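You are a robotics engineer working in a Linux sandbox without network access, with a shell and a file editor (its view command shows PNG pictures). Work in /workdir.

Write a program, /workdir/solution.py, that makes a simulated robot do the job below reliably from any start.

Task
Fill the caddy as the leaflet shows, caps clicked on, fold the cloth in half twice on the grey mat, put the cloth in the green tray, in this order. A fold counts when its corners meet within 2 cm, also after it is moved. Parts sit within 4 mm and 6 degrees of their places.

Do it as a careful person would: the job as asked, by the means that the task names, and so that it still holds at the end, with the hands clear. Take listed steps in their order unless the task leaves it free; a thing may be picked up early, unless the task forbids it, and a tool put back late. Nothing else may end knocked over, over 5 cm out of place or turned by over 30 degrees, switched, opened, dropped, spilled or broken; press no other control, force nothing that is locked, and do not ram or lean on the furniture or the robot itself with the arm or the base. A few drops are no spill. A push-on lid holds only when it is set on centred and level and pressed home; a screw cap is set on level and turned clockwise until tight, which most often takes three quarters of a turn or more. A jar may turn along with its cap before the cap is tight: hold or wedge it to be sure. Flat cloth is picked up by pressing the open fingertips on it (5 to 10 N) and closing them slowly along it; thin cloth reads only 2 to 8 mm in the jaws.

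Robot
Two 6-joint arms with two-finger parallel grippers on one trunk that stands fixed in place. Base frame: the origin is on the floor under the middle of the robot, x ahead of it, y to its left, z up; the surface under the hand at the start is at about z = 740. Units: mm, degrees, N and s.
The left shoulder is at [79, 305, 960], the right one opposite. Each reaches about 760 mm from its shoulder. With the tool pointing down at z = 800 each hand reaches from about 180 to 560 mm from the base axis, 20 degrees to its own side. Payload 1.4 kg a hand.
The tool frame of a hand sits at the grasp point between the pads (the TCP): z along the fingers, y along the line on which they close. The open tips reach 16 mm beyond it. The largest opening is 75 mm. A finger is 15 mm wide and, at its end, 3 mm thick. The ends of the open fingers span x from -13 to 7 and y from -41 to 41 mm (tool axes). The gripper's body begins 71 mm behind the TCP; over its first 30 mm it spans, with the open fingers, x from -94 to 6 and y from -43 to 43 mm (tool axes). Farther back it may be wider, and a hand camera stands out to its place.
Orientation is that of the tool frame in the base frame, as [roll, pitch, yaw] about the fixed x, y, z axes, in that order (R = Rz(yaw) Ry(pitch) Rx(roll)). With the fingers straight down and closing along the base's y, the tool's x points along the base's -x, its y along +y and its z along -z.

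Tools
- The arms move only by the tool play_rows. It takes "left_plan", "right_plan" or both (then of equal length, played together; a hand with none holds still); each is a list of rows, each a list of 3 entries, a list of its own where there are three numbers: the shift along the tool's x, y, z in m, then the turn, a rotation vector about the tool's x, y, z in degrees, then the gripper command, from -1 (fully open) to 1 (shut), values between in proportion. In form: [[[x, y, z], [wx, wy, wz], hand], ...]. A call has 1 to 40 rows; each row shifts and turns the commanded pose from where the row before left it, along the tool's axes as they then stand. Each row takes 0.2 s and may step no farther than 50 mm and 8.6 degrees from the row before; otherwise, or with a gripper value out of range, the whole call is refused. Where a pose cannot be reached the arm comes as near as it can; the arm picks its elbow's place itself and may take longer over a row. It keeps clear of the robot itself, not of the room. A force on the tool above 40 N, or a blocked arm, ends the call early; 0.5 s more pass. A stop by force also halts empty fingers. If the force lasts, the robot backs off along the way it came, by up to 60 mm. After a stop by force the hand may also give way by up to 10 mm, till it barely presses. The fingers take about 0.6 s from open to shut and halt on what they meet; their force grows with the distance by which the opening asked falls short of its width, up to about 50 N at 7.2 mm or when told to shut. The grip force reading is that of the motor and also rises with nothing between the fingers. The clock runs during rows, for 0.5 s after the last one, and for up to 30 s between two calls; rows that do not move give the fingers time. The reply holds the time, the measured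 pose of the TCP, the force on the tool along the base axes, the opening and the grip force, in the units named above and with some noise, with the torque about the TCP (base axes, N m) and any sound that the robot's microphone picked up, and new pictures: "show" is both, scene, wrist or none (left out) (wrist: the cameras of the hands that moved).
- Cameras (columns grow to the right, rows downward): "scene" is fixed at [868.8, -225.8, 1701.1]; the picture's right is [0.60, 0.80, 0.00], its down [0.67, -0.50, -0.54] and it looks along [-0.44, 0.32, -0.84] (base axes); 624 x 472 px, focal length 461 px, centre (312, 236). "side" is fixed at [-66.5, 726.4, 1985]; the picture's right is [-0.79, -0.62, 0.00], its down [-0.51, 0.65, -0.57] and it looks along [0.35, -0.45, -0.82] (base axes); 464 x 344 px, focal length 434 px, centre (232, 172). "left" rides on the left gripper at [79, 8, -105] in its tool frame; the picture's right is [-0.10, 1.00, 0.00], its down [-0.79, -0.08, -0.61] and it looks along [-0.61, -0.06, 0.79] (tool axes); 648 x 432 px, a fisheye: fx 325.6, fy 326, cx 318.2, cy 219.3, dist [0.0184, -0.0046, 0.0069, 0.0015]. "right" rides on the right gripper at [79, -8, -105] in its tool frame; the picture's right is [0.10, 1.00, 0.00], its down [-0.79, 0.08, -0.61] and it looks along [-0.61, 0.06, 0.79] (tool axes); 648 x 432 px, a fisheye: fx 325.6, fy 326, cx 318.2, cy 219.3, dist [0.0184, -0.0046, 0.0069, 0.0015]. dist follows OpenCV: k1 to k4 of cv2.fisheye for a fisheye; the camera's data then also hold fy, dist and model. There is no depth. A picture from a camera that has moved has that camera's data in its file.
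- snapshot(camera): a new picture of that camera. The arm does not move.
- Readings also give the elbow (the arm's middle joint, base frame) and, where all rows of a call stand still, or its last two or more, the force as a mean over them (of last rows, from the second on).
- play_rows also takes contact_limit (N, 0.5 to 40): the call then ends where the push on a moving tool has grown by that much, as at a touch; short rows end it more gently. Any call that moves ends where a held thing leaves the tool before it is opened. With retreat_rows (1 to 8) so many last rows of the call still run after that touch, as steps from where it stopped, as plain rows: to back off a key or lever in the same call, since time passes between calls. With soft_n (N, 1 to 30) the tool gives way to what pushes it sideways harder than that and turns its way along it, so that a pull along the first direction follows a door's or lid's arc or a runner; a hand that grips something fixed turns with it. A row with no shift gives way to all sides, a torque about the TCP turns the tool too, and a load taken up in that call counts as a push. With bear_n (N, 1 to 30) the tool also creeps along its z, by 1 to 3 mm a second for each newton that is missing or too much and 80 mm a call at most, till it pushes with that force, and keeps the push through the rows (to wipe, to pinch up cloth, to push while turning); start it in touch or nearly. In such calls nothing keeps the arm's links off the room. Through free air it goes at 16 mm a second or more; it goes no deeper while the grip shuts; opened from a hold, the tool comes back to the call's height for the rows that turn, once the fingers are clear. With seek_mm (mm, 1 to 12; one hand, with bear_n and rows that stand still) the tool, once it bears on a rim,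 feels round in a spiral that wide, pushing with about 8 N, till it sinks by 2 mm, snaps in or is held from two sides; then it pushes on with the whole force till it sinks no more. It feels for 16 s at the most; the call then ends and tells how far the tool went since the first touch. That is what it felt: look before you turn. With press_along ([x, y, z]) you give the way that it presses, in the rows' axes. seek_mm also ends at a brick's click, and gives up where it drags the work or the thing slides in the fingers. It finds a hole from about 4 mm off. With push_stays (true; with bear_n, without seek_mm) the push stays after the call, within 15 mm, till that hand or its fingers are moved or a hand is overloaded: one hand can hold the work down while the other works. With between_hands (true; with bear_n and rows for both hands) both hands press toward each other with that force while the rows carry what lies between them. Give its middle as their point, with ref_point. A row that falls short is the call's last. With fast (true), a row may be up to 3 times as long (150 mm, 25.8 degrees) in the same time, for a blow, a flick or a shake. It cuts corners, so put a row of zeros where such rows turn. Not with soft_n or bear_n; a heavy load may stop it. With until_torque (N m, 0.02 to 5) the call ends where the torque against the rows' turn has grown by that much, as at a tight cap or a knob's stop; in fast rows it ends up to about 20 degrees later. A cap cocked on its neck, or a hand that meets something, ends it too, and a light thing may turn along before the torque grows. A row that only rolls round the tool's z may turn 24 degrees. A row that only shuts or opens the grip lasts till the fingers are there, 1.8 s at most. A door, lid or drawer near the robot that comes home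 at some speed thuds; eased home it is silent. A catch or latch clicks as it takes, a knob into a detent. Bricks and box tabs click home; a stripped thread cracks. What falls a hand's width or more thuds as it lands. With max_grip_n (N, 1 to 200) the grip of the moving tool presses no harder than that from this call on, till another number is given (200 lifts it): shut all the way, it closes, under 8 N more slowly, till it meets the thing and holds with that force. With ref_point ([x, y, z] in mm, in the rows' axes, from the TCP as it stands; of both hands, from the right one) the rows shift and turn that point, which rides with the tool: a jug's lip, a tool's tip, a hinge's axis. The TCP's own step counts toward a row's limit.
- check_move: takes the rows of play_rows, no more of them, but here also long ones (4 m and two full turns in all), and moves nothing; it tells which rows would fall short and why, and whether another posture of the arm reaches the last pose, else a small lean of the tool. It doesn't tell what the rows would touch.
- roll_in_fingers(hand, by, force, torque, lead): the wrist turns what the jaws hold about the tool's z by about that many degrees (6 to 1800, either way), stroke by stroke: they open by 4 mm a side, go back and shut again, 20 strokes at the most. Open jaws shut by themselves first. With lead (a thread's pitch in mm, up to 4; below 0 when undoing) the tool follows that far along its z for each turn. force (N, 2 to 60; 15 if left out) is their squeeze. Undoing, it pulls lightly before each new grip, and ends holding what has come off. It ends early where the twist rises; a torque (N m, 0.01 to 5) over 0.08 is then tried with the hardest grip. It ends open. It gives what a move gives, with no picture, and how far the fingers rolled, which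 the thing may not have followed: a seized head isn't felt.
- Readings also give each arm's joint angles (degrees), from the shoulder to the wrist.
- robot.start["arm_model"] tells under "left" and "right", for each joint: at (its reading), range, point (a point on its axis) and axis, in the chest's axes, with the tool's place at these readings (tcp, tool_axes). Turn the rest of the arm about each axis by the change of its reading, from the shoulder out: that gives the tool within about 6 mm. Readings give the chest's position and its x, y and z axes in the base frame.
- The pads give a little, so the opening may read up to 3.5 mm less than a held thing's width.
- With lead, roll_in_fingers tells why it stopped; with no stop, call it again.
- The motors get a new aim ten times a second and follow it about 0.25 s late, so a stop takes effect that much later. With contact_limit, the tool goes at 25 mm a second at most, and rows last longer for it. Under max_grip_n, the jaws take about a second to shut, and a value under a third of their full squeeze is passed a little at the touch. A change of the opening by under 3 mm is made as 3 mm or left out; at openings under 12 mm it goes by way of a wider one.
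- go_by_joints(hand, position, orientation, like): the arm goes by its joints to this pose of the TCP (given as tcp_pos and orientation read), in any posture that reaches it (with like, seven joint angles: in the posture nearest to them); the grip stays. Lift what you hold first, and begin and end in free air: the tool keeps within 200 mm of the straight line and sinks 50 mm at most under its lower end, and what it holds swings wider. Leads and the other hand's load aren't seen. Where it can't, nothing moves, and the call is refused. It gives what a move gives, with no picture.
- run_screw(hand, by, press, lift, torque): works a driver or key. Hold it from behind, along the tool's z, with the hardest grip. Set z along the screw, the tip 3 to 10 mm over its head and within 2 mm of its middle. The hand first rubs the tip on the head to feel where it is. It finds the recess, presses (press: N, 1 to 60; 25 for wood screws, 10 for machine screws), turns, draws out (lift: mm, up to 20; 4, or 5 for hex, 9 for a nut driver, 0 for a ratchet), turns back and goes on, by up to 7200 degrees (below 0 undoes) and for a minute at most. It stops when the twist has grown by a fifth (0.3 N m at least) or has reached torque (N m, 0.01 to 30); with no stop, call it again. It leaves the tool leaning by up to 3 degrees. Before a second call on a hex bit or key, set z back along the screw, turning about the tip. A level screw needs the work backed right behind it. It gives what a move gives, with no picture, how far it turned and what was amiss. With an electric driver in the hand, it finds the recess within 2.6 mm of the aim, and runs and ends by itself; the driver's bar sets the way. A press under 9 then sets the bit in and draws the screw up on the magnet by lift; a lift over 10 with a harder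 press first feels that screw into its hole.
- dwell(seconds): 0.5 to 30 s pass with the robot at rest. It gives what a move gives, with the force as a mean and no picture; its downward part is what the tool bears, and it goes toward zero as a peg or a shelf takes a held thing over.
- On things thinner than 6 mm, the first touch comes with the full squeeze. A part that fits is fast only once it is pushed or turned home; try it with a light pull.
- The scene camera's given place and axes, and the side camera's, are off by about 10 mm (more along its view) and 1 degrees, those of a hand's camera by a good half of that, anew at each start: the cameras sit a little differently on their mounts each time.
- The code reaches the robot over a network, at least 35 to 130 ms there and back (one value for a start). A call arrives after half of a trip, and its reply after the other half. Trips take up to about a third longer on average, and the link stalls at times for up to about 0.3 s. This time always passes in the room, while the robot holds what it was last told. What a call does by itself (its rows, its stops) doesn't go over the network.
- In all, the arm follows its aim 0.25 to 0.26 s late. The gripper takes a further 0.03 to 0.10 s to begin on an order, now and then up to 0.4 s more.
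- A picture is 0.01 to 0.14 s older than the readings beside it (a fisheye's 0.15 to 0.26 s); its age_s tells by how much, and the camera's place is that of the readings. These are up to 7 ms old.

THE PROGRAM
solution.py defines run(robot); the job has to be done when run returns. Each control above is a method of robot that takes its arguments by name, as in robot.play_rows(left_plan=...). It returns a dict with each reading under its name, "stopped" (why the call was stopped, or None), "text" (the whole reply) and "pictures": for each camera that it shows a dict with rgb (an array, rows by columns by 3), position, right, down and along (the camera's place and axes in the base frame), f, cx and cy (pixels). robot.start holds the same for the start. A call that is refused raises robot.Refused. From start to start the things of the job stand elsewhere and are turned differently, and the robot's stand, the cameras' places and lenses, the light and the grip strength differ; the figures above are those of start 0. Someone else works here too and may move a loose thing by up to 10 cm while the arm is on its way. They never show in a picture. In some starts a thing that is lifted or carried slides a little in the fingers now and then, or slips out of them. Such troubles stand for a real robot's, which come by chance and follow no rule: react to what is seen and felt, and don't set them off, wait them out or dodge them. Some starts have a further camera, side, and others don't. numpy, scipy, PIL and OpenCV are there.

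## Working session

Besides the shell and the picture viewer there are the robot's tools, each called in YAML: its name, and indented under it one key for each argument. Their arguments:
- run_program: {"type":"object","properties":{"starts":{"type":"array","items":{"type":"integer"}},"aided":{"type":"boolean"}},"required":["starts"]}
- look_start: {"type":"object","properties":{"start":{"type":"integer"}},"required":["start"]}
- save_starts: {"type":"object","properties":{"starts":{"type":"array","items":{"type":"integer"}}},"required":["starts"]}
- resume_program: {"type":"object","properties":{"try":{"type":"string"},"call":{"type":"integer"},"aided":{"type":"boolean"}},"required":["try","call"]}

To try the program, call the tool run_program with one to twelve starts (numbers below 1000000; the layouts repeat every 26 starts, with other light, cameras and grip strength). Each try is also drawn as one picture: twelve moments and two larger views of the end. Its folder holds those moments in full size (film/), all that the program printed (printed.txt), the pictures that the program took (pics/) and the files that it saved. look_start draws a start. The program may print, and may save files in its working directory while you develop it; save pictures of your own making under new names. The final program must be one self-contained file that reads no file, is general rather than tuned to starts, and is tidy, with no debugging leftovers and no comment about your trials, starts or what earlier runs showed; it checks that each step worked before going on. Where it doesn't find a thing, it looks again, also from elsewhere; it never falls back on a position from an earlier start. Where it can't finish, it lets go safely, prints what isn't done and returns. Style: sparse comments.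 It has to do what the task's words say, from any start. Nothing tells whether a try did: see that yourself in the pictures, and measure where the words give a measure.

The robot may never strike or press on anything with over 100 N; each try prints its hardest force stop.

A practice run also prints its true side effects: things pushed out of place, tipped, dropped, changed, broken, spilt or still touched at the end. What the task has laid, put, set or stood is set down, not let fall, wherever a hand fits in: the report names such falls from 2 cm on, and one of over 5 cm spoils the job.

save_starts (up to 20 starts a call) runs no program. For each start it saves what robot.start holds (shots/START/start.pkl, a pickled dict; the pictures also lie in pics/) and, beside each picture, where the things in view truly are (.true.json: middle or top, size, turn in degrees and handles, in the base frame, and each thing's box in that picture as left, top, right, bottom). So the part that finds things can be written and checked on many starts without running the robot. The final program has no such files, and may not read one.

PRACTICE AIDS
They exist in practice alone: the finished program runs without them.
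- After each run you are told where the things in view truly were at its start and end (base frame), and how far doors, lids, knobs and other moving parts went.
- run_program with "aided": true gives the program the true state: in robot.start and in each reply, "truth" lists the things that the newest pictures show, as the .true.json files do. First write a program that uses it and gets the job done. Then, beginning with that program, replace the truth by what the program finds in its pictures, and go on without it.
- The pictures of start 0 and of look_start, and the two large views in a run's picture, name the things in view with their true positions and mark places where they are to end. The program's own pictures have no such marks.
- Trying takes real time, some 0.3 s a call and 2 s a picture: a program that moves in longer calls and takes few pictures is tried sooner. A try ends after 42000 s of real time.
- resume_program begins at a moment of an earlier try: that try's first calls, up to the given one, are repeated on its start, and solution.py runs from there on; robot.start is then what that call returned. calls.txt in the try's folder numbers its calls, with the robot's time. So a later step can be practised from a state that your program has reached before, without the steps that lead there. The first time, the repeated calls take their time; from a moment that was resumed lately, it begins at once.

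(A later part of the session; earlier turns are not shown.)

View /workdir/tmp/a.png

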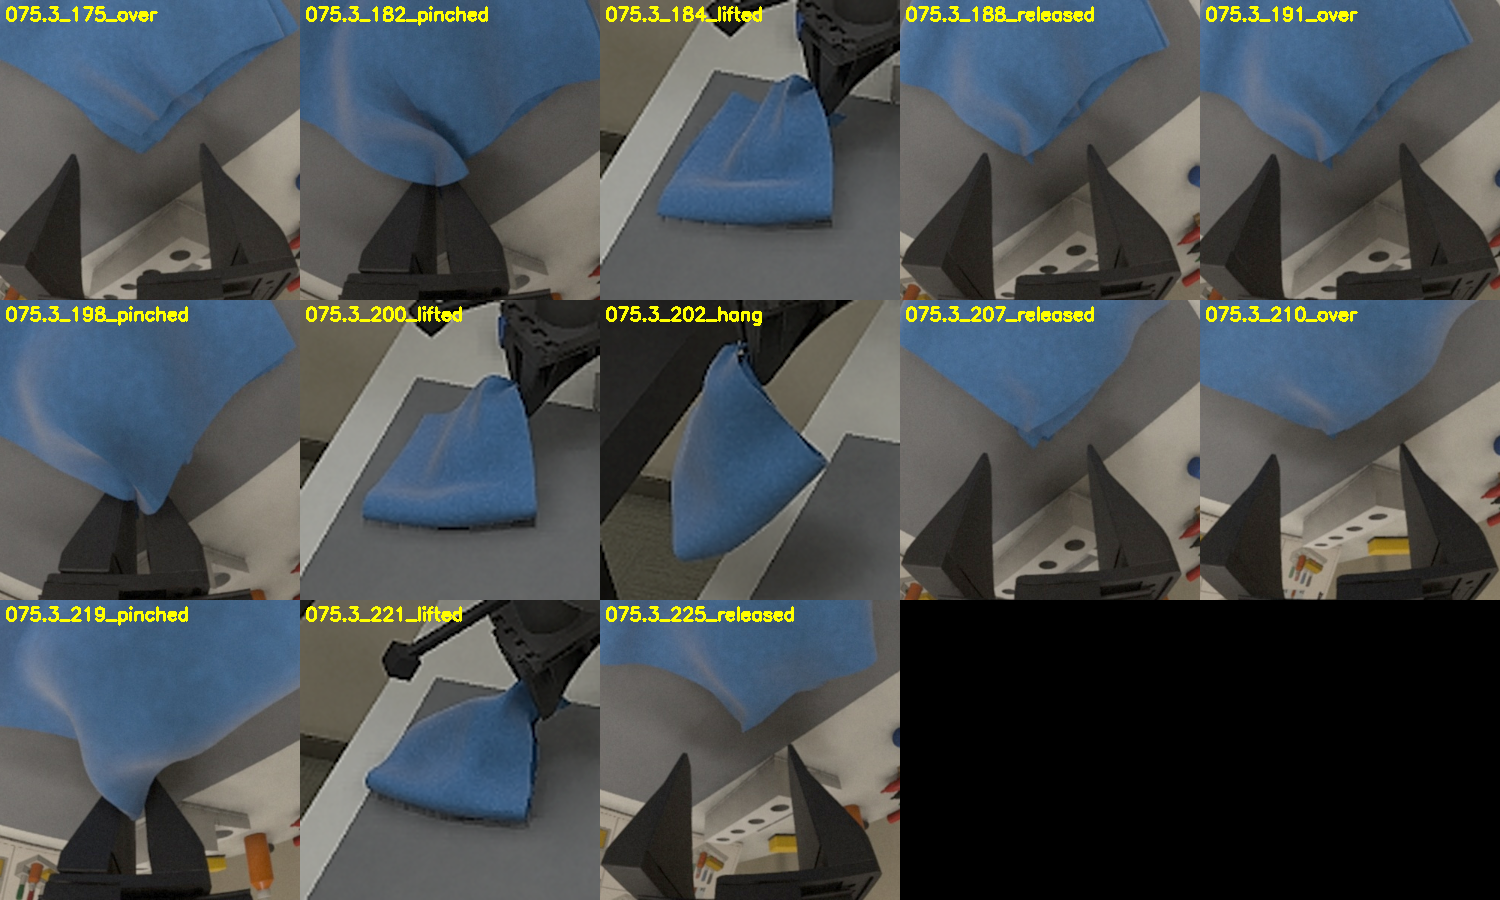

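```bash
cd /workdir
cp src/m_cloth.py dev/old_m_cloth.txt; python3 - <<'E'
from ed import *
s=open('src/m_cloth.py').read(); i=s.index("    def fold_once(self):")
s=s[:i]+'''    def fold_once(self):
        """Both hands lift the cloth by two corners, trail its lower edge on the near part of the mat and lay the corners on that edge."""
        quad = self.quad(self.mat.p, MAT + 2)
        self.tell('flat', quad)  # dev
        pleats = self.take_corners(quad)
        span = norm(self.tip(self.left) - self.tip(self.right)) - K('ease', 2)
        ahead, left = self.mat.R[:, 0], self.mat.R[:, 1]
        middle = self.on_mat(max(345 - self.mat.p[0], -165), np.clip(-self.mat.p[1] / 2, -22, 22))
        spots = lambda back, up: {arm: middle + HAND[arm.side] * left * span / 2 + (back + pleats[arm]) * ahead + up * UP for arm in self.arms}
        poses = lambda *vias: {arm: [self.posture(arm, spots(*via)[arm], ahead, -HAND[arm.side], pitch=8)[0] for via in vias] for arm in self.arms}
        self.carry(poses((20, 150), (-20, 260), (-60, 315)))
        self.tell('hanging'); self.shot('hanging')  # dev
        self.carry(poses((-28, 272), (22, 250), (82, 220), (K('drag', 150), 185)))
        self.tell('dragged'); self.shot('dragged')  # dev
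        corners = {arm: middle + HAND[arm.side] * left * SIDE / 2 for arm in self.arms}
        for back, up, radius in ((120, 130, 70), (60, 62, 0), (K('short', 0), 8, 25)):
            for arm in self.arms * (radius > 0):
                view = self.look(arm)
                seen = cloth_corner([view], corners[arm], -ahead, HAND[arm.side] * left, MAT + 1, radius)
                self.tell('far ' + arm.side, seen, view)  # dev
                corners[arm] = corners[arm] if seen is None else seen
            left = unit(corners[self.left] - corners[self.right])
            ahead, middle = np.cross(left, UP), sum(corners.values()) / 2 - HAND[self.folder().side] * K('stagger', STAGGER) * left
            self.carry(poses((back, up)))
        for arm in self.arms:
            self.settle(arm, spots(back, up)[arm], TIP, 1.5, 2)
        self.tell('laid')  # dev
        self.carry(poses((back - 18, up)), 6, 36)
        self.tell('opened')  # dev
        self.carry(poses((back - K('comb1', 50), up + 1), (back - K('comb1', 50), 55)), 10)
        self.ends = corners
        self.tell('fold1')  # dev

    def folder(self):
        """The arm for the second fold, which is to end between the shoulders."""
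        return self.left if self.mat.p[1] > 0 else self.right

    def fold_again(self):
        """One hand peels its end over: first toward the crease, which flips the end, then out to the other corners."""
        arm, helper = self.folder(), self.other(self.folder())
        corner, target, facing = self.ends[arm], self.ends[helper], HAND[arm.side]
        way = unit(target - corner)
        ahead = facing * np.cross(UP, way)
        self.park(arm)
        anchor = self.posture(helper, target + 18 * (ahead - way) + 3 * UP, way, facing, range(-30, 31, 3), -10, width=0, also=[40 * UP])[0]
        self.hover(helper, anchor, 0)
        if K('anchor', 1):
            self.touch(helper, anchor, -4 * UP)
        self.tell('anchored')  # dev
        place = lambda: self.astride(arm, corner + 14 * ahead, way, facing, K('deep', DEEP), 2, out=K('out', 7))
        self.hover(arm, place(), K('deep', DEEP) + K('out', 7))
        view = self.look(arm)
        seen = cloth_corner([view], corner, -ahead, -way, MAT + 2)
        self.tell('end', seen, view)  # dev
        corner = corner if seen is None else corner + way * ((seen - corner) @ way)
        self.scoop(arm, place(), way)
        view = self.look(arm)
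        self.tell('scooped %.2f' % blueness(view, corner + np.array([a * way + b * ahead + UP for a in (3, 8, 13) for b in (4, 12, 20, 28)])), None, view)  # dev
        self.relax(helper)
        self.glide(helper, anchor.shifted(40 * UP))
        self.park(helper)
        self.tell('freed')  # dev
        end = target + (14 - K('dx', 5)) * ahead - ((arm.grasp - corner) @ way - K('dy', 6)) * way
        vias = [self.posture(arm, end + on * way + back * ahead + up * UP, rot(2, facing * yaw) @ way, facing, width=10)[0]
                for on, back, up, yaw in PEEL + [(20, 0, 14, 0), (60, 0, K('comb', 17), 0), (60, 0, 60, 0)]]
        self.carry({arm: vias[:6]}, K('step', 12))
        self.settle(arm, (vias[5] * Pose(TIP)).p, TIP, 1.5, 2)
        self.tell('laid'); self.shot('laid')  # dev
        self.carry({arm: vias[6:7]}, 6, 40)
        self.carry({arm: vias[7:]}, 10)
        self.stack = target, ahead, -way
        self.tell('combed', None, self.look(arm))  # dev
        if K('iron', 0):
            self.iron(target, -ahead, way)

    def iron(self, corner, ahead, left):
        options = []
        for arm, facing in product(self.arms, (-1, 1)):
            with suppress(Stuck):
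                spot = corner - K('back', 85) * left - 16 * ahead + 4 * UP
                tool, _, pitch = self.posture(arm, spot, left, facing, [0], width=72, also=[40 * UP, 36 * left, 36 * left + 40 * UP])
                options.append((abs(pitch) + norm(arm.joints(tool) - arm.q) / 20, arm, tool))
        if options:
            _, arm, tool = min(options, key=lambda option: option[0])
            self.park(self.other(arm))
            self.smooth(arm, tool, left)
            self.tell('ironed by ' + arm.side, None, self.look(arm))  # dev
'''
s=s.replace("PEEL = [(-194, -14, 23, 15), (-143, -88, 48, 50), (-110, -108, 50, 62), (-50, -80, 46, 40), (-11, -24, 31, 12), (0, 0, 12, 0)]","PEEL = [(-194, 14, 23, 15), (-143, 88, 48, 50), (-110, 108, 50, 62), (-50, 80, 46, 40), (-11, 24, 31, 12), (0, 0, 12, 0)]")
open('src/m_cloth.py','w').write(s)
E
cat t31.py | head -20; python3 t31.py | cut -c1-110; cat mock.py | head -50
```

```text
from off import *
for s in range(26):
    T=camlib.truth(s);m=np.array(T['grey mat']['top']);c=T['cloth'];C=np.array(c['own_corners']);t=T['tray'];k=T['marker caddy']
    P=flat(*k['centre'][:2],0,k['yaw']).carry(rectangle(-90,90,-50,50,0));near=P[P[:,1].argmin()]-m
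    print('%2d mat %3.0f %4.0f cloth %3.0f %3.0f yaw %3.0f tray %3.0f %4.0f (%3.0f %4.0f) yaw %3.0f caddy nearest %4.0f %3.0f  lay dist R %3.0f L %3.0f'%(s,*m[:2],*(C.mean(0)-m)[:2],wrap(bearing(C[2]-C[1]),90),*t['top'][:2],*(np.array(t['top'])-m)[:2],wrap(t['yaw'],90),*near[:2],np.hypot(m[0]-35-60,m[1]+70+300),np.hypot(m[0]-35-60,m[1]-70-300)))
 0 mat 484   45 cloth -38 -10 yaw   8 tray 589 -276 (105 -321) yaw  -2 caddy nearest  116 170  lay dist R 569 
 1 mat 584 -255 cloth  30  -0 yaw  12 tray 654 -588 ( 70 -333) yaw   6 caddy nearest   21 273  lay dist R 502 
 2 mat 484   -5 cloth -12 -32 yaw   7 tray 602 -321 (118 -316) yaw -13 caddy nearest  130 195  lay dist R 533 
 3 mat 484   -5 cloth -10 -26 yaw  12 tray 680 -327 (196 -322) yaw   0 caddy nearest   -8 190  lay dist R 533 
 4 mat 484   45 cloth  28   8 yaw   8 tray 662 -274 (178 -319) yaw   2 caddy nearest  138 202  lay dist R 569 
 5 mat 434 -105 cloth -18  12 yaw   8 tray 625 -400 (191 -295) yaw   5 caddy nearest  132 171  lay dist R 430 
 6 mat 434   -5 cloth -24   9 yaw   8 tray 505 -336 ( 71 -331) yaw  -5 caddy nearest  158 230  lay dist R 498 
 7 mat 484  -55 cloth  16 -22 yaw   7 tray 533 -362 ( 49 -307) yaw   7 caddy nearest  163 203  lay dist R 501 
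 8 mat 484   45 cloth  25   2 yaw  -1 tray 582 -289 ( 98 -334) yaw   1 caddy nearest  -20 228  lay dist R 569 
 9 mat 484   -5 cloth -25 -11 yaw   2 tray 659 -333 (175 -328) yaw  -9 caddy nearest  105 224  lay dist R 533 
10 mat 484   -5 cloth  34   2 yaw   9 tray 676 -319 (192 -314) yaw  14 caddy nearest    6 207  lay dist R 533 
11 mat 484   -5 cloth -26   5 yaw   1 tray 663 -322 (179 -317) yaw  -7 caddy nearest    5 215  lay dist R 533 
12 mat 534   95 cloth   0  -2 yaw   8 tray 695 -223 (161 -318) yaw -17 caddy nearest  121 208  lay dist R 639 
13 mat 484   45 cloth -13 -34 yaw   7 tray 588 -255 (104 -300) yaw  -1 caddy nearest    5 215  lay dist R 569 
14 mat 484  -55 cloth  36 -25 yaw   3 tray 715 -398 (231 -343) yaw  -2 caddy nearest   -6 259  lay dist R 501 
15 mat 484  -55 cloth -34 -34 yaw   6 tray 641 -386 (157 -331) yaw   1 caddy nearest   70 169  lay dist R 501 
16 mat 434 -105 cloth  30  -5 yaw  13 tray 643 -401 (209 -296) yaw  13 caddy nearest  -23 224  lay dist R 430 
17 mat 484  -55 cloth  38 -15 yaw  14 tray 549 -382 ( 65 -327) yaw   4 caddy nearest  101 197  lay dist R 501 
18 mat 584   -5 cloth   0  -2 yaw   8 tray 759 -339 (175 -334) yaw  -6 caddy nearest   19 208  lay dist R 610 
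19 mat 484   -5 cloth  24 -22 yaw  15 tray 647 -322 (163 -317) yaw   8 caddy nearest   43 267  lay dist R 533 
20 mat 434  -55 cloth -37 -12 yaw  13 tray 592 -380 (158 -325) yaw -12 caddy nearest    2 216  lay dist R 463 
21 mat 484  -55 cloth  40 -27 yaw   7 tray 708 -372 (224 -317) yaw   4 caddy nearest   83 221  lay dist R 501 
22 mat 534 -105 cloth  48  18 yaw   9 tray 609 -443 ( 75 -338) yaw  -1 caddy nearest    5 215  lay dist R 513 
23 mat 484 -105 cloth -44 -17 yaw   8 tray 595 -416 (111 -311) yaw  -8 caddy nearest  104 198  lay dist R 471 
24 mat 434 -105 cloth  47 -26 yaw   6 tray 644 -424 (210 -319) yaw -15 caddy nearest   88 217  lay dist R 430 
25 mat 484  -55 cloth   2  29 yaw   9 tray 612 -365 (128 -310) yaw   4 caddy nearest   92 199  lay dist R 501 
# mock.py RUN CALL : smoke-tests solution.py on a kinematic stand-in (pictures are stale)
import sys,os,pickle,json,shutil,importlib.util,numpy as np,camlib
from off import load,start_of,inverse,slack,pose_of,turn,Rotation,SHOULDER
run,call=sys.argv[1],int(sys.argv[2]);s=int(run.split('start')[1])
st0=camlib.start(s);last=[r for n,name,kw,r in load(f'runs/{run}/log.pkl') if n<=call and 'left_tcp_pos' in r][-1];T=list(camlib.truth(s).values())
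class Mock:
    class Refused(Exception):pass
    def __init__(m): m.s=dict(last);m.s['pictures']=st0['pictures'];m.start=dict(m.s);m.n=0
    def snapshot(m,camera): return dict(pictures=st0['pictures'],truth=T,text='')
    def check_move(m,**k): return dict(text='every row is in reach',stopped=None)
    def play_rows(m,left_plan=None,right_plan=None,**k):
        for side,plan in(('left',left_plan),('right',right_plan)):
            if plan is None: continue
            assert 1<=len(plan)<=40;p,R=pose_of(m.s,side)
            for d,w,g in plan:
                assert np.linalg.norm(d)<=.05 and np.linalg.norm(w)<=8.6 and abs(g)<=1,(d,w,g)
                p=p+R@d*1000;R=R@turn(w)
            q=inverse(side,p,R);z=-1 if side=='left' else 1
            m.s.update({side+'_tcp_pos':p.tolist(),side+'_orientation':Rotation.from_matrix(R).as_euler('xyz',degrees=True).tolist(),side+'_grip_width':max(2,(1-g)*37.5),side+'_joint angles':[z*q[0],q[1],0,q[2],q[3],90-z*q[4],z*q[5]]})
        m.s['clock']+=1;return dict(m.s,stopped=None,text='',truth=T)
v=open('tmp/variant').read();os.makedirs('tmp/mock',exist_ok=True);os.chdir('tmp/mock')
import runpy;runpy.run_path('/workdir/solution.py')['run'](Mock());open('/workdir/tmp/variant','w').write(v);print(open('out.txt').read()[-int(sys.argv[3]) if len(sys.argv)>3 else -300:])
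```

```bash
cd /workdir && echo "[{}]" > tmp/variants; echo 0 > tmp/variant; python3 build.py dbg cdbg cgo && python3 mock.py 058_start3 77 600 | tail -8 | cut -c1-200
```

```text
  File "/workdir/solution.py", line 1926, in astride
    return self.posture(arm, spot, way, facing, [np.degrees((inner - outer) / (depth + out))], 0, pitch, depth + out, [40 * UP, way * (depth + out) / 2])[0]
           ~~~~~~~~~~~~^^^^^^^^^^^^^^^^^^^^^^^^^^^^^^^^^^^^^^^^^^^^^^^^^^^^^^^^^^^^^^^^^^^^^^^^^^^^^^^^^^^^^^^^^^^^^^^^^^^^^^^^^^^^^^^^^^^^^^^^^^^^^^^^^^
  File "/workdir/solution.py", line 1893, in posture
    raise Stuck('the cloth is out of reach')
<run_path>.Stuck: the cloth is out of reach
```

run_program:
  starts: [3,4]
  aided: true

```text
start 3: the program ran to its end; ended at 209 s after 96 calls; force stops 0; side effects: none; picture: runs/076_start3/film.png
truly, at the start (base frame, mm): marker caddy middle [557.0, 248.0, 763.0], turned -171.0 degrees; black marker middle [373.0, 397.0, 755.0], turned -90.0 degrees; blue marker middle [373.0, 485.0, 755.0], turned -90.0 degrees; red marker middle [373.0, 355.0, 755.0], turned -90.0 degrees; green marker middle [373.0, 441.0, 755.0], turned -90.0 degrees; board eraser middle [669.0, 444.0, 755.0], turned 115.0 degrees; board spray bottle middle [512.0, 400.0, 798.0], turned -144.0 degrees; black marker cap middle [531.0, 483.0, 750.0], turned 92.0 degrees; blue marker cap middle [363.0, 272.0, 750.0], turned -70.0 degrees; red marker cap middle [464.0, 522.0, 750.0], turned -166.0 degrees; green marker cap middle [273.0, 469.0, 750.0], turned 80.0 degrees; cloth middle [473.0, -29.0, 744.0], its own corners [[293.0, 92.0, 743.0], [351.0, -208.0, 743.0], [652.0, -145.0, 743.0], [598.0, 139.0, 743.0]], 99%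 lying open; grey mat top [484.0, -5.0, 742.0], turned -90.0 degrees; tray top [680.0, -327.0, 744.0], turned -90.0 degrees
truly, at the end (base frame, mm): marker caddy middle [557.0, 248.0, 763.0], turned -171.0 degrees; black marker middle [373.0, 397.0, 755.0], turned -90.0 degrees; blue marker middle [373.0, 485.0, 755.0], turned -90.0 degrees; red marker middle [373.0, 355.0, 755.0], turned -90.0 degrees; green marker middle [373.0, 441.0, 755.0], turned -90.0 degrees; board eraser middle [669.0, 444.0, 755.0], turned 115.0 degrees; board spray bottle middle [512.0, 400.0, 798.0], turned -144.0 degrees; black marker cap middle [531.0, 483.0, 750.0], turned 92.0 degrees; blue marker cap middle [363.0, 272.0, 750.0], turned -70.0 degrees; red marker cap middle [464.0, 522.0, 750.0], turned -166.0 degrees; green marker cap middle [273.0, 469.0, 750.0], turned 80.0 degrees; cloth middle [472.0, -28.0, 744.0], its own corners [[296.0, 94.0, 743.0], [350.0, -207.0, 743.0], [652.0, -145.0, 743.0], [590.0, 146.0, 743.0]], 99% lying open; grey mat top [484.0, -5.0, 742.0], turned -90.0 degrees; tray top [680.0, -327.0, 744.0], turned -90.0 degrees
^^^^^^^^^^^^^^^^^^^^^^^^
  File "solution.py", line 994, in play
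    raise (Slipped if 'held thing' in reply['text'] else Halted)(reply['stopped'] or 'a pose was out of reach')
<run_path>.Slipped: stopped in row 2 (left hand): the held thing left the tool; the commanded pose is now the measured one

calls 96 real 220

start 4: the program ran to its end; ended at 335 s after 152 calls; force stops 0; side effects: none; picture: runs/076_start4/film.png
truly, at the start (base frame, mm): marker caddy middle [601.0, 348.0, 763.0], turned 131.0 degrees; black marker middle [373.0, 447.0, 755.0], turned -90.0 degrees; blue marker middle [373.0, 535.0, 755.0], turned -90.0 degrees; red marker middle [373.0, 405.0, 755.0], turned -90.0 degrees; green marker middle [373.0, 491.0, 755.0], turned -90.0 degrees; board eraser middle [580.0, 525.0, 755.0], turned 60.0 degrees; board spray bottle middle [388.0, 284.0, 798.0], turned -156.0 degrees; black marker cap middle [320.0, 331.0, 750.0], turned -85.0 degrees; blue marker cap middle [431.0, 357.0, 750.0], turned -128.0 degrees; red marker cap middle [476.0, 251.0, 751.0], turned 85.0 degrees; green marker cap middle [487.0, 554.0, 750.0], turned 136.0 degrees; cloth middle [511.0, 55.0, 744.0], its own corners [[341.0, 189.0, 743.0], [376.0, -115.0, 743.0], [681.0, -74.0, 743.0], [648.0, 213.0, 743.0]], 99% lying open; grey mat top [484.0, 45.0, 742.0], turned -90.0 degrees; tray top [662.0, -274.0, 744.0], turned -88.0 degrees
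truly, at the end (base frame, mm): marker caddy middle [601.0, 348.0, 763.0], turned 131.0 degrees; black marker middle [373.0, 447.0, 755.0], turned -90.0 degrees; blue marker middle [373.0, 535.0, 755.0], turned -90.0 degrees; red marker middle [373.0, 405.0, 755.0], turned -90.0 degrees; green marker middle [373.0, 491.0, 755.0], turned -90.0 degrees; board eraser middle [580.0, 525.0, 755.0], turned 60.0 degrees; board spray bottle middle [388.0, 284.0, 798.0], turned -156.0 degrees; black marker cap middle [320.0, 331.0, 750.0], turned -85.0 degrees; blue marker cap middle [431.0, 357.0, 750.0], turned -128.0 degrees; red marker cap middle [476.0, 251.0, 751.0], turned 85.0 degrees; green marker cap middle [487.0, 554.0, 750.0], turned 136.0 degrees; cloth middle [399.0, -45.0, 750.0], its own corners [[312.0, -86.0, 752.0], [319.0, -100.0, 746.0], [324.0, -98.0, 743.0], [312.0, -79.0, 749.0]], 28% lying open; grey mat top [484.0, 45.0, 742.0], turned -90.0 degrees; tray top [662.0, -274.0, 744.0], turned -88.0 degrees
calls 152 real 566
```

```bash
cd /workdir && ./cs.sh 076; ./cv.sh 6 '076_start*/s_*[gdn]*.png' '076_start*/v_*combed*'
```

```text
== runs/076_start3
VARIANT {} sides 4 [303.6 306.3 288.7 309.7] flat 1.0,-1.0 1.0,1.0 0.0,0.0 2.0,0.0 near 1.0,-1.6 pinch left tilt 8 z -3.2 -0.1 -> -0.4 inner slid -15.8 opening 4.2
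<run_path>.Slipped: stopped in row 2 (left hand): the held thing left the tool; the commanded pose is now the measured one
== runs/076_start4
VARIANT {} sides 5 [301.2 303.8 286.5 307.9] flat 0.7,-2.2 1.8,2.8 -2.0,1.8 0.5,-0.2 near 0.3,-0.6 pinch left tilt 3 z -1.2 -0.6 -> -0.1 inner slid -3.9 opening 7.6 near -0.4,-0.3 pinch right tilt 9 z -0.6 0.4 -> 0.9 inner slid -7.1 opening 1.9 pleats [20.8 19.7] span 260 +40 -> 271
stretched 106 -232, -36, 29| -266, -29, 40| 295 308 top 47 2.3 1.7 
hanging 107 -3, -31,245| -11, -27,302| 289 296 top 334 2.3 1.7 
dragged 109 123, -20,179| 182, -17,193| 290 297 top 204 2.3 1.7  far -3.0,0.6 far -0.0,-2.2 far -0.1,1.1 far -1.9,-0.7
laid 119 16, -15, 2| 17, -6, 15| 294 303 top 28 2.3 1.7 
opened 120 7, -10, 3| 7, -3, 1| 297 304 top 25 35.7 35.5 
fold1 121 0, -9, 3| 7, -3, 1| 297 304 top 24 35.7 35.5 
anchored 130 1, -9, 3| 3, -1, 1| 296 304 top 24 35.7 0.0 
end 0.3,-0.1 pinch left tilt 3 z -2.0 1.0 -> 0.2 inner slid -4.6 opening 3.2
scooped 0.00 140 -4, -0, -1| 3, -1, 1| 268 268 top 33 3.0 0.0 
freed 143 -4, -0, -1| 3, -2, 3| 268 268 top 33 3.0 0.0 
laid 146 -5, -0, -1| -19, -35,-30| -15, -33,-33| SPREAD 50 top 39 2.9 0.0 
combed 150 0, -7, 3| 8, -21, -3| 12, -19, -6| SPREAD 23 top 33 40.3 0.0 
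```

View /workdir/tmp/a.png

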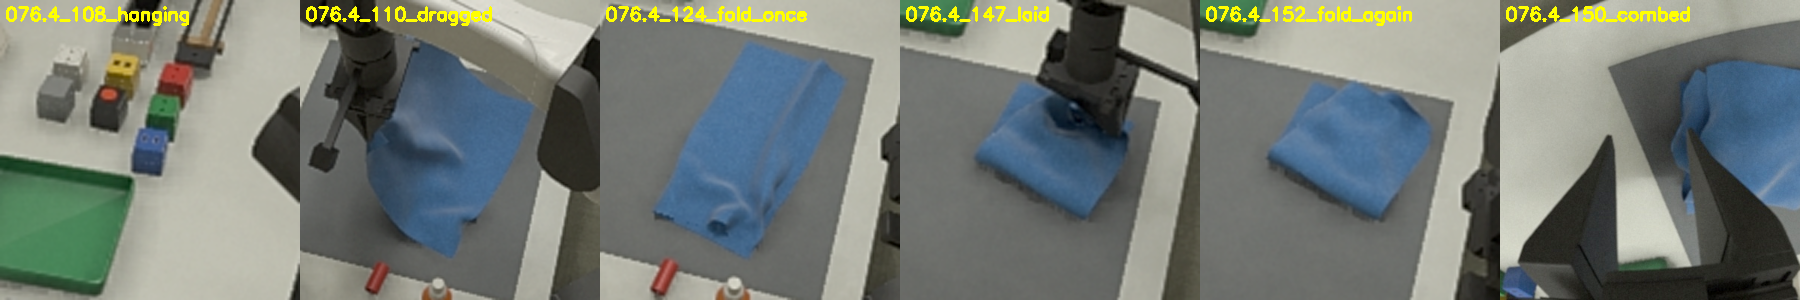

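```bash
cd /workdir && tail -7 runs/076_start3/text.txt | cut -c1-200; grep -a "File\|Slip" runs/076_start3/out.txt | tail -6 | cut -c1-90; python3 - <<'E'
import glob,cv2
from mont import mont
F=[glob.glob(g)[0] for g in ('runs/076_start4/v_*near-left*','runs/076_start4/v_*far-left*','runs/076_start4/v_*_end*','runs/076_start4/v_*scooped*')]
mont([cv2.imread(f) for f in F],2,'tmp/a.png',1,[f[-22:] for f in F])
E
```

```text
90 play_rows {'left_plan': 2} 201.1 None []
91 play_rows {'left_plan': 1} 201.9 None []
92 play_rows {'left_plan': 1} 202.6 None []
93 play_rows {'left_plan': 3} 203.8 None []
94 play_rows {'left_plan': 8} 205.9 None []
95 play_rows {'left_plan': 3} 207.6 None []
96 play_rows {'left_plan': 2} 208.5 stopped in row 2 (left hand): the held thing left the tool; the commanded pose is now the measured one ['stopped in row 2 (left hand): the held thing left the tool;
  File "solution.py", line 1998, in take_corners
  File "solution.py", line 1008, in glide
  File "solution.py", line 999, in follow
  File "solution.py", line 994, in play
    raise (Slipped if 'held thing' in reply['text'] else Halted)(reply['stopped'] or 'a po
<run_path>.Slipped: stopped in row 2 (left hand): the held thing left the tool; the comman
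```

View /workdir/tmp/a.png

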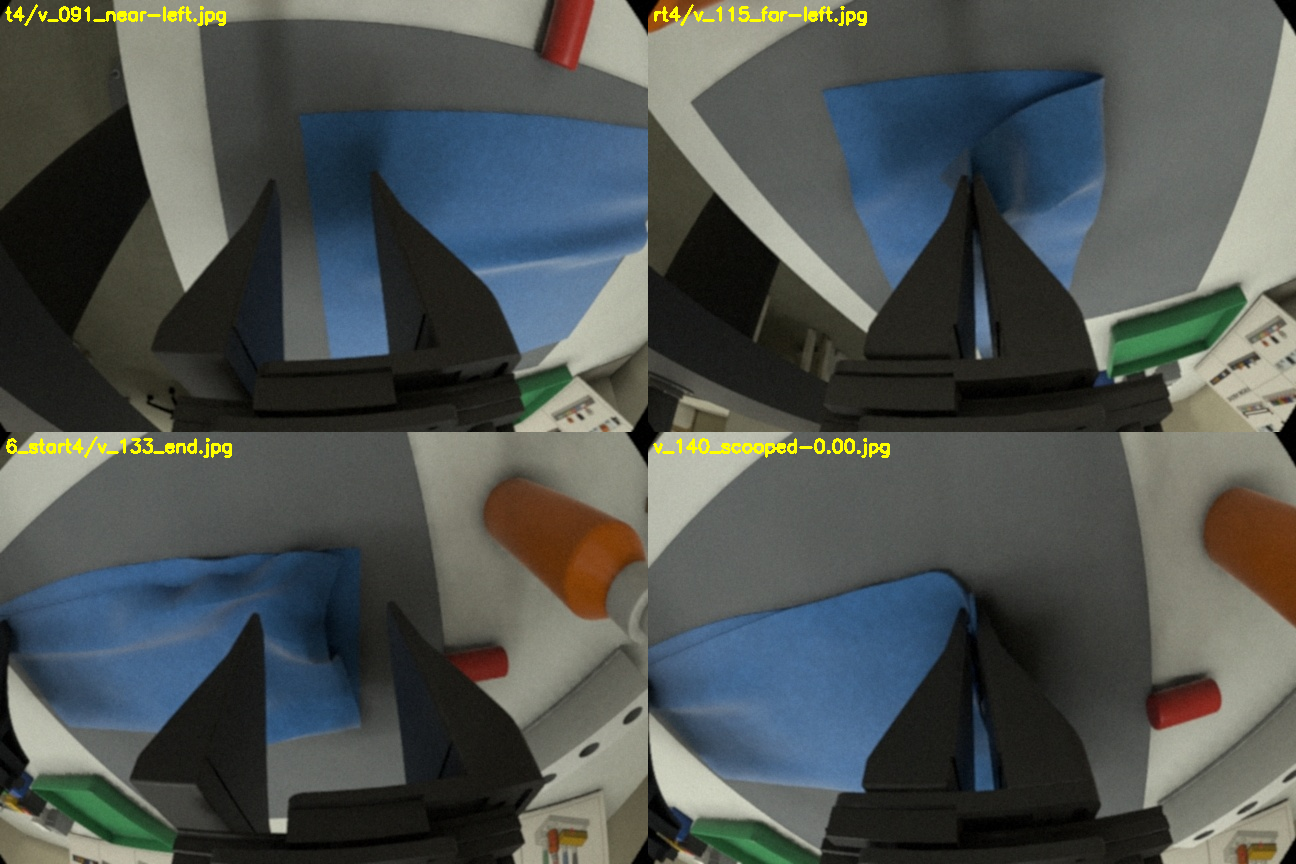

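```bash
cd /workdir; ls runs/076_start4/ck*; echo 076 > tmp/from
cat > dev/f2.py <<'E'
def _fold2(self):
    near, far = self.right, self.left
    way = unit(self.ends[self.right] - self.ends[self.left]); ahead = np.cross(UP, way)
    pitches, insets = {near: K('pn', 30), far: K('pf', -9)}, {near: 14 * ahead, far: -K('loop', 22) * ahead}
    corners, pleats, depth, out = {near: self.ends[self.left], far: self.ends[self.left] + 148 * ahead}, {}, K('deep', 40), K('out', 7)
    for arm in (far, near):
        place = lambda: self.astride(arm, corners[arm] + insets[arm], way, 1, depth, 2, pitches[arm], out)
        self.hover(arm, place(), depth + out)
        view = self.look(arm)
        seen = cloth_corner([view], corners[arm], unit(-insets[arm]), -way, MAT + 2); self.tell('end', seen, view)
        corners[arm] = corners[arm] if seen is None else seen
        self.scoop(arm, place(), way, K('force', 8), K('gap', 0)); pleats[arm] = (arm.grasp - corners[arm]) @ way
        self.tell('scooped', None, self.look(arm))
    span = (far.grasp - near.grasp) @ ahead; log('   pleats', np.array(list(pleats.values())), 'span', span, 'gap', gap(far.solids(), near.balls(near.q, 0)))
    start = corner = self.ends[self.right] - K('pull', 90) * way
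    spot = lambda arm, back, up: corner + (14 + span * (arm is far)) * ahead - (back + pleats[arm]) * way + up * UP
    poses = lambda *vias, lean=0: {arm: [self.posture(arm, spot(arm, *via), way, 1, lean=lean, pitch=pitches[arm], width=20)[0] for via in vias] for arm in self.arms}
    self.carry(poses((150, 100), (150, 185))); self.tell('dragged'); self.shot('dragged')
    for back, up, radius in ((120, 130, 70), (60, 62, 0), (K('short', 0), K('low', 11), 25)):
        if radius:
            view = self.look(near); seen = cloth_corner([view], corner, -ahead, way, MAT + 2, radius); self.tell('far', seen, view)
            corner = corner if seen is None else seen
        self.carry(poses((back, up), lean=K('lean', 0) * (up < 100)))
    for arm in self.arms: self.settle(arm, spot(arm, back, up), TIP, 1.5, 2)
    self.tell('laid'); self.shot('laid')
    self.carry(poses((back - 18, up), lean=K('lean', 0)), 6, K('wide', 36)); self.tell('opened')
    self.carry(poses((back - K('comb', 60), up + 2), (back - K('comb', 60), 55), lean=K('lean', 0)), 10)
    self.stack = corner, ahead, -way
    self.tell('combed', None, self.look(near))
Folder.fold_again = _fold2
E
echo "[{}]" > tmp/variants; python3 build.py dbg cdbg f2 cgo
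```

```text
runs/076_start4/ck_124_fold-once_276.4.pkl
runs/076_start4/ck_152_fold-again_334.6.pkl
runs/076_start4/ck_76_cal_151.8.pkl
```

resume_program:
  try: "076_start4"
  call: 124
  aided: true

```text
start 4: the program ran to its end; ended at 300 s after 14 calls; force stops 0; side effects: wb cloth is still touched; picture: runs/077_start4/film.png
truly, at the start (base frame, mm): marker caddy middle [601.0, 348.0, 763.0], turned 131.0 degrees; black marker middle [373.0, 447.0, 755.0], turned -90.0 degrees; blue marker middle [373.0, 535.0, 755.0], turned -90.0 degrees; red marker middle [373.0, 405.0, 755.0], turned -90.0 degrees; green marker middle [373.0, 491.0, 755.0], turned -90.0 degrees; board eraser middle [580.0, 525.0, 755.0], turned 60.0 degrees; board spray bottle middle [388.0, 284.0, 798.0], turned -156.0 degrees; black marker cap middle [320.0, 331.0, 750.0], turned -85.0 degrees; blue marker cap middle [431.0, 357.0, 750.0], turned -128.0 degrees; red marker cap middle [476.0, 251.0, 751.0], turned 85.0 degrees; green marker cap middle [487.0, 554.0, 750.0], turned 136.0 degrees; cloth middle [511.0, 55.0, 744.0], its own corners [[341.0, 189.0, 743.0], [376.0, -115.0, 743.0], [681.0, -74.0, 743.0], [648.0, 213.0, 743.0]], 99% lying open; grey mat top [484.0, 45.0, 742.0], turned -90.0 degrees; tray top [662.0, -274.0, 744.0], turned -88.0 degrees
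truly, at the end (base frame, mm): marker caddy middle [601.0, 348.0, 763.0], turned 131.0 degrees; black marker middle [373.0, 447.0, 755.0], turned -90.0 degrees; blue marker middle [373.0, 535.0, 755.0], turned -90.0 degrees; red marker middle [373.0, 405.0, 755.0], turned -90.0 degrees; green marker middle [373.0, 491.0, 755.0], turned -90.0 degrees; board eraser middle [580.0, 525.0, 755.0], turned 60.0 degrees; board spray bottle middle [388.0, 284.0, 798.0], turned -156.0 degrees; black marker cap middle [320.0, 331.0, 750.0], turned -85.0 degrees; blue marker cap middle [431.0, 357.0, 750.0], turned -128.0 degrees; red marker cap middle [476.0, 251.0, 751.0], turned 85.0 degrees; green marker cap middle [487.0, 554.0, 750.0], turned 136.0 degrees; cloth middle [422.0, 34.0, 746.0], its own corners [[391.0, 192.0, 743.0], [331.0, -101.0, 745.0], [324.0, -98.0, 743.0], [411.0, 195.0, 743.0]], 48% lying open; grey mat top [484.0, 45.0, 742.0], turned -90.0 degrees; tray top [662.0, -274.0, 744.0], turned -88.0 degrees; leaflet middle [869.0, 255.0, 873.0], turned -96.0 degrees; green tray middle [662.0, -274.0, 755.0], turned -88.0 degrees
ut) / 2])[0]
           ~~~~~~~~~~~~^^^^^^^^^^^^^^^^^^^^^^^^^^^^^^^^^^^^^^^^^^^^^^^^^^^^^^^^^^^^^^^^^^^^^^^^^^^^^^^^^^^^^^^^^^^^^^^^^^^^^^^^^^^^^^^^^^^^^^^^^^^^^^^^^^
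  File "solution.py", line 1893, in posture
    raise Stuck('the cloth is out of reach')
<run_path>.Stuck: the cloth is out of reach

calls 138 real 57
```

```bash
cd /workdir && ./cs.sh 077; ./cv.sh 5 '077_start*/[sv]_*'
```

```text
== runs/077_start4
VARIANT {}
end 132.5,-18.8 pinch left tilt 4 z -2.3 0.9 -> 0.1 inner slid -6.0 opening 3.0
scooped 138 -20, -4, 0| 7, -3, 2| 299 306 top 28 2.9 35.5 
<run_path>.Stuck: the cloth is out of reach
```

View /workdir/tmp/a.png

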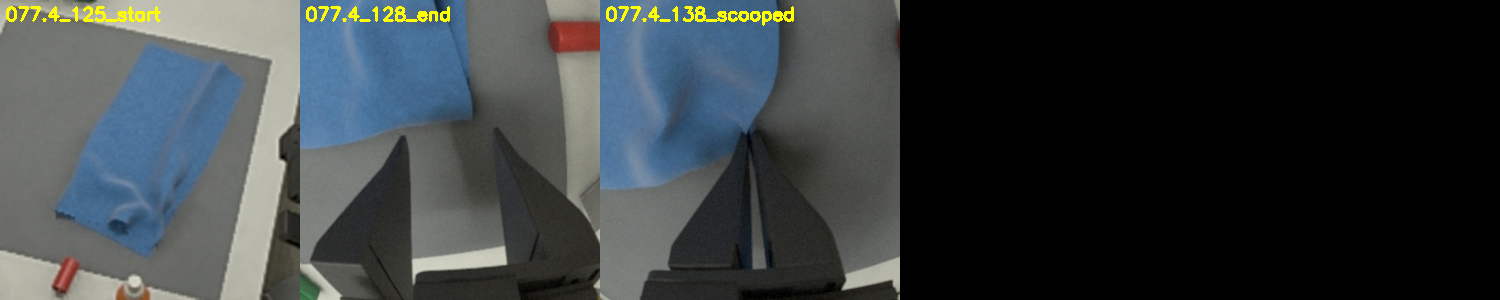

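```bash
cd /workdir && cat > tr.py <<'E'
import sys,off,numpy as np
np.set_printoptions(precision=0,suppress=True,linewidth=200)
side=sys.argv[2]; lo,hi=map(int,sys.argv[3:5])
for n,name,kw,r in off.load('runs/%s/log.pkl'%sys.argv[1]):
    if lo<=n<=hi and name!='snapshot':
        c=[t for t in r.get('truth') or [] if t['name']=='cloth']
        print(n,np.array(r[side+'_tcp_pos']),np.array(r[side+'_orientation']),r[side+'_grip_width'],*(np.array(c[0]['own_corners'])-[0,0,742] if c else []))
E
python3 tr.py 077_start4 left 126 138
```

```text
126 [ 225.  329. 1098.] [ 180.   25. -170.] 46.7 [389. 190.   4.] [ 331. -101.    2.] [324. -98.   1.] [389. 199.   1.]
127 [510. 152. 803.] [-175.   -1.  169.] 46.7 [389. 190.   4.] [ 331. -101.    2.] [324. -98.   1.] [389. 199.   1.]
128 [510. 152. 803.] [-175.   -1.  169.] 46.7 [389. 190.   4.] [ 331. -101.    2.] [324. -98.   1.] [389. 199.   1.]
129 [495. 154. 771.] [-176.   -5.  169.] 46.7 [390. 190.   4.] [ 331. -101.    2.] [324. -98.   1.] [389. 199.   1.]
130 [496. 153. 768.] [-175.   -5.  169.] 46.7 [390. 190.   4.] [ 331. -101.    2.] [324. -98.   1.] [389. 199.   1.]
131 [496. 155. 770.] [-175.   -5.  170.] 46.7 [390. 190.   4.] [ 331. -101.    2.] [324. -98.   1.] [389. 199.   1.]
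132 [499. 156. 774.] [-175.   -4.  169.] 46.7 [389. 190.   4.] [ 331. -101.    2.] [324. -98.   1.] [389. 199.   1.]
133 [495. 155. 770.] [-175.   -5.  169.] 46.7 [389. 190.   4.] [ 331. -101.    2.] [324. -98.   1.] [389. 199.   1.]
134 [496. 154. 762.] [-175.   -6.  169.] 46.7 [390. 191.   5.] [ 331. -101.    2.] [324. -98.   1.] [389. 199.   1.]
135 [496. 151. 759.] [-175.   -6.  169.] 46.9 [390. 191.   5.] [ 331. -101.    2.] [324. -98.   1.] [389. 199.   1.]
136 [502. 132. 760.] [-177.   -2.  165.] 3.0 [391. 192.   1.] [ 331. -101.    3.] [324. -98.   1.] [411. 195.   1.]
137 [504. 134. 762.] [-177.   -2.  166.] 2.9 [391. 192.   1.] [ 331. -101.    3.] [324. -98.   1.] [411. 195.   1.]
138 [504. 134. 762.] [-177.   -2.  166.] 2.9 [391. 192.   1.] [ 331. -101.    3.] [324. -98.   1.] [411. 195.   1.]
```

```bash
cd /workdir
python3 - <<'E'
from ed import *
block('src/l_pinch.py',"    def astride(self","    def hover(self",'''    def astride(self, arm, edge, way, facing, depth, layers, pitch=0., out=10.):
        """The pose with one fingertip so far outside an edge, and the other so deep on the cloth."""
        outer, inner = self.ground(edge - out * way) + 1.5 * layers * (out < 0), self.ground(edge + depth * way) + 1.5 * layers
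        spot = level(edge + way * (depth - out) / 2, (outer + inner) / 2)
        return self.posture(arm, spot, way, facing, [np.degrees((inner - outer) / (depth + out))], 0, pitch, depth + out, [40 * UP, way * (depth + out) / 2])[0]

    def rise(self, arm, height=35.):
        goal = arm.tool().shifted(height * UP)
        for _ in range(3):
            with suppress(Slipped):
                return self.glide(arm, goal)

''')
block('src/m_cloth.py',"    def take_corners(self","    def folder(self",'''    def pinch_pose(self, arm, corner, ahead, depth):
        """A pose to pinch up a near corner: across its diagonal where the arm reaches that. Also gives the inner finger's spot."""
        diagonal = rot(2, -45 * HAND[arm.side]) @ ahead
        for skew in (0, 15, 30, 45):
            with suppress(Stuck):
                way, inner = rot(2, skew * HAND[arm.side]) @ diagonal, corner + depth * diagonal
                tab = K('tab', 9) - skew / 3
                return self.astride(arm, inner - depth * way, way, HAND[arm.side], depth, 1, out=-tab), way, inner, depth - tab
        raise Stuck('a corner of the cloth is out of reach')

    def take_corners(self, quad):
        """Each hand pinches up a near corner and they pull the edge taut; returns the depth and the direction of each grip."""
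        left = unit(quad[0] - quad[1])
        ahead, corners, grips = np.cross(left, UP), dict(zip(self.arms, quad)), {}
        for attempt in range(5):
            for arm in [arm for arm in self.arms if arm not in grips]:
                depth = K('h', 45) + 3 * attempt
                tool, _, _, width = self.pinch_pose(arm, corners[arm], ahead, depth)
                self.hover(arm, tool, width)
                view = self.look(arm)
                seen = cloth_corner([view], corners[arm], -ahead, HAND[arm.side] * left, self.ground(corners[arm]) + 1)
                self.tell('near ' + arm.side, seen, view)  # dev
                corners[arm] = corners[arm] if seen is None else seen
                tool, way, _, _ = self.pinch_pose(arm, corners[arm], ahead, depth)
                if self.scoop(arm, tool, way, K('force1', 9), K('gap1', 0), K('side1', 0), K('share1', .5)):
                    grips[arm] = depth / np.sqrt(2), bearing(way) - bearing(ahead)
                else:
                    self.rise(arm)
            if len(grips) == 2:
                down = {arm: arm.tool() for arm in self.arms}
                spare = SIDE - grips[self.left][0] - grips[self.right][0] + K('pull', 6) - (self.left.grasp - self.right.grasp) @ left
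                with suppress(Slipped):
                    self.carry({arm: [down[arm].shifted(30 * UP + 10 * ahead + HAND[arm.side] * left * shift) for shift in (0, spare / 2)] for arm in self.arms}, free=False)
                log('   span %.0f +%.0f -> %.0f' % ((self.left.grasp - self.right.grasp) @ left, spare, (self.tip(self.left) - self.tip(self.right)) @ left))  # dev
                self.tell('stretched', None, self.look(self.left))  # dev
                grips = {arm: grip for arm, grip in grips.items() if arm.opening > HELD}
                if len(grips) == 2:
                    return grips
                self.carry({arm: [down[arm].shifted((3 if arm in grips else 30) * UP)] for arm in self.arms})
        raise Stuck('a corner of the cloth could not be picked up')

    def fold_once(self):
        """Both hands lift the cloth by two corners, trail its lower edge on the near part of the mat and lay the corners on that edge."""
        quad = self.quad(self.mat.p, MAT + 2)
        self.tell('flat', quad)  # dev
        grips = self.take_corners(quad)
        ahead, left = self.mat.R[:, 0], self.mat.R[:, 1]
        middle = self.on_mat(max(345 - self.mat.p[0], -165), np.clip(-self.mat.p[1] / 2, -22, 22))
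        way = lambda arm: rot(2, grips[arm][1]) @ ahead
        spot = lambda arm, back, up, out=0: middle + HAND[arm.side] * left * (SIDE / 2 - grips[arm][0] + K('taut', 0)) + (back + grips[arm][0]) * ahead + up * UP - out * way(arm)
        poses = lambda *vias: {arm: [self.posture(arm, spot(arm, *via), way(arm), HAND[arm.side])[0] for via in vias] for arm in self.arms}
        self.carry(poses((20, 150), (-30, 250), (-70, 305)))
        self.tell('hanging'); self.shot('hanging')  # dev
        self.carry(poses((-38, 265), (12, 243), (72, 215), (K('drag', 140), 180)))
        self.tell('dragged'); self.shot('dragged')  # dev
        corners = {arm: middle + HAND[arm.side] * left * SIDE / 2 for arm in self.arms}
        for back, up, radius in ((110, 125, 70), (55, 60, 0), (K('short', 0), 8, 25)):
            for arm in self.arms * (radius > 0):
                view = self.look(arm)
                seen = cloth_corner([view], corners[arm], -ahead, HAND[arm.side] * left, MAT + 1, radius)
                self.tell('far ' + arm.side, seen, view)  # dev
                corners[arm] = corners[arm] if seen is None else seen
            left = unit(corners[self.left] - corners[self.right])
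            ahead, middle = np.cross(left, UP), sum(corners.values()) / 2 - HAND[self.folder().side] * K('stagger', 0) * left
            self.carry(poses((back, up)))
        for arm in self.arms:
            self.settle(arm, spot(arm, back, up), TIP, 1.5, 2)
        self.tell('laid'); self.shot('laid')  # dev
        self.carry(poses((back, up, 24)), 6, 48)
        self.tell('opened')  # dev
        self.carry(poses((back, up + 1, K('comb1', 50)), (back, 55, K('comb1', 50))), 10)
        self.ends = corners
        self.tell('fold1', None, self.look(self.left))  # dev

''')
block('src/m_cloth.py',"        place = lambda: self.astride(arm, corner + 14 * ahead","        self.stack = target",'''        diagonal, depth, out = unit(way + ahead), K('deep', 42), K('out', 5)
        place = lambda: self.astride(arm, corner, diagonal, facing, depth, 2, out=out)
        self.hover(arm, place(), depth + out)
        view = self.look(arm)
        seen = cloth_corner([view], corner, -ahead, -way, MAT + 2)
        self.tell('end', seen, view)  # dev
        corner = corner if seen is None else seen
        self.scoop(arm, place(), diagonal, K('force', 7), K('gap', 0), K('side', 2))
        view = self.look(arm)
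        self.tell('scooped %.2f' % blueness(view, corner + np.array([a * way + b * ahead + UP for a in (3, 7, 11) for b in (3, 7, 11)])), None, view)  # dev
        self.relax(helper)
        self.glide(helper, anchor.shifted(40 * UP))
        self.park(helper)
        self.tell('freed')  # dev
        onward = unit(way - ahead)
        end = target - (depth - K('on', 0)) * onward - K('dx', 0) * ahead + K('dy', 0) * way
        path = [(end + on * way + back * ahead + up * UP, yaw, 0) for on, back, up, yaw in K('peel', PEEL)]
        path += [(end + on * onward + up * UP, -45, K('lean', 0)) for on, up in ((0, K('low', 10)), (20, K('low', 10)), (60, K('comb', 12)), (60, 60))]
        vias = [self.posture(arm, spot, rot(2, facing * yaw) @ way, facing, range(-45, 61, 3), -lean, width=10)[0] for spot, yaw, lean in path]
        self.carry({arm: vias[:-3]}, K('step', 12))
        self.settle(arm, (vias[-4] * Pose(TIP)).p, TIP, 1.5, 2)
        self.tell('laid'); self.shot('laid')  # dev
        self.carry({arm: vias[-3:-2]}, 6, 40)
        self.tell('opened')  # dev
        self.carry({arm: vias[-2:]}, 10)
''')
sub('src/m_cloth.py',"PEEL = [(-194, 14, 23, 15), (-143, 88, 48, 50), (-110, 108, 50, 62), (-50, 80, 46, 40), (-11, 24, 31, 12), (0, 0, 12, 0)]","PEEL = [(-225, 22, 28, 45), (-165, 75, 50, 40), (-120, 92, 52, 5), (-62, 64, 46, -35), (-20, 20, 28, -45)]")
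sub('src/l_pinch.py',"force=8., gap=0.):","force=8., gap=0., side=2., share=.5):")
sub('src/l_pinch.py',"K('side', 2) * way","side * way")
sub('src/l_pinch.py',"self.sideways(arm, way / 2))\n        with","self.sideways(arm, way * share))\n        with")
E
grep -n "LEANS\|def aim" -A3 src/a_kin.py | head; cat > tmp/variants <<'E'
[dict(steps=['fold_once','fold_again'])]
E
python3 build.py dbg cdbg cgo
```

```text
58:def aim(azimuth, pitch=0., lean=0.):
59-    """Tool axes: fingers down, swung forward by pitch and sideways by lean, facing azimuth."""
60-    return rot(2, azimuth) @ rot(0, lean) @ rot(1, -pitch) @ np.diag([-1., 1., -1.])
61-
```

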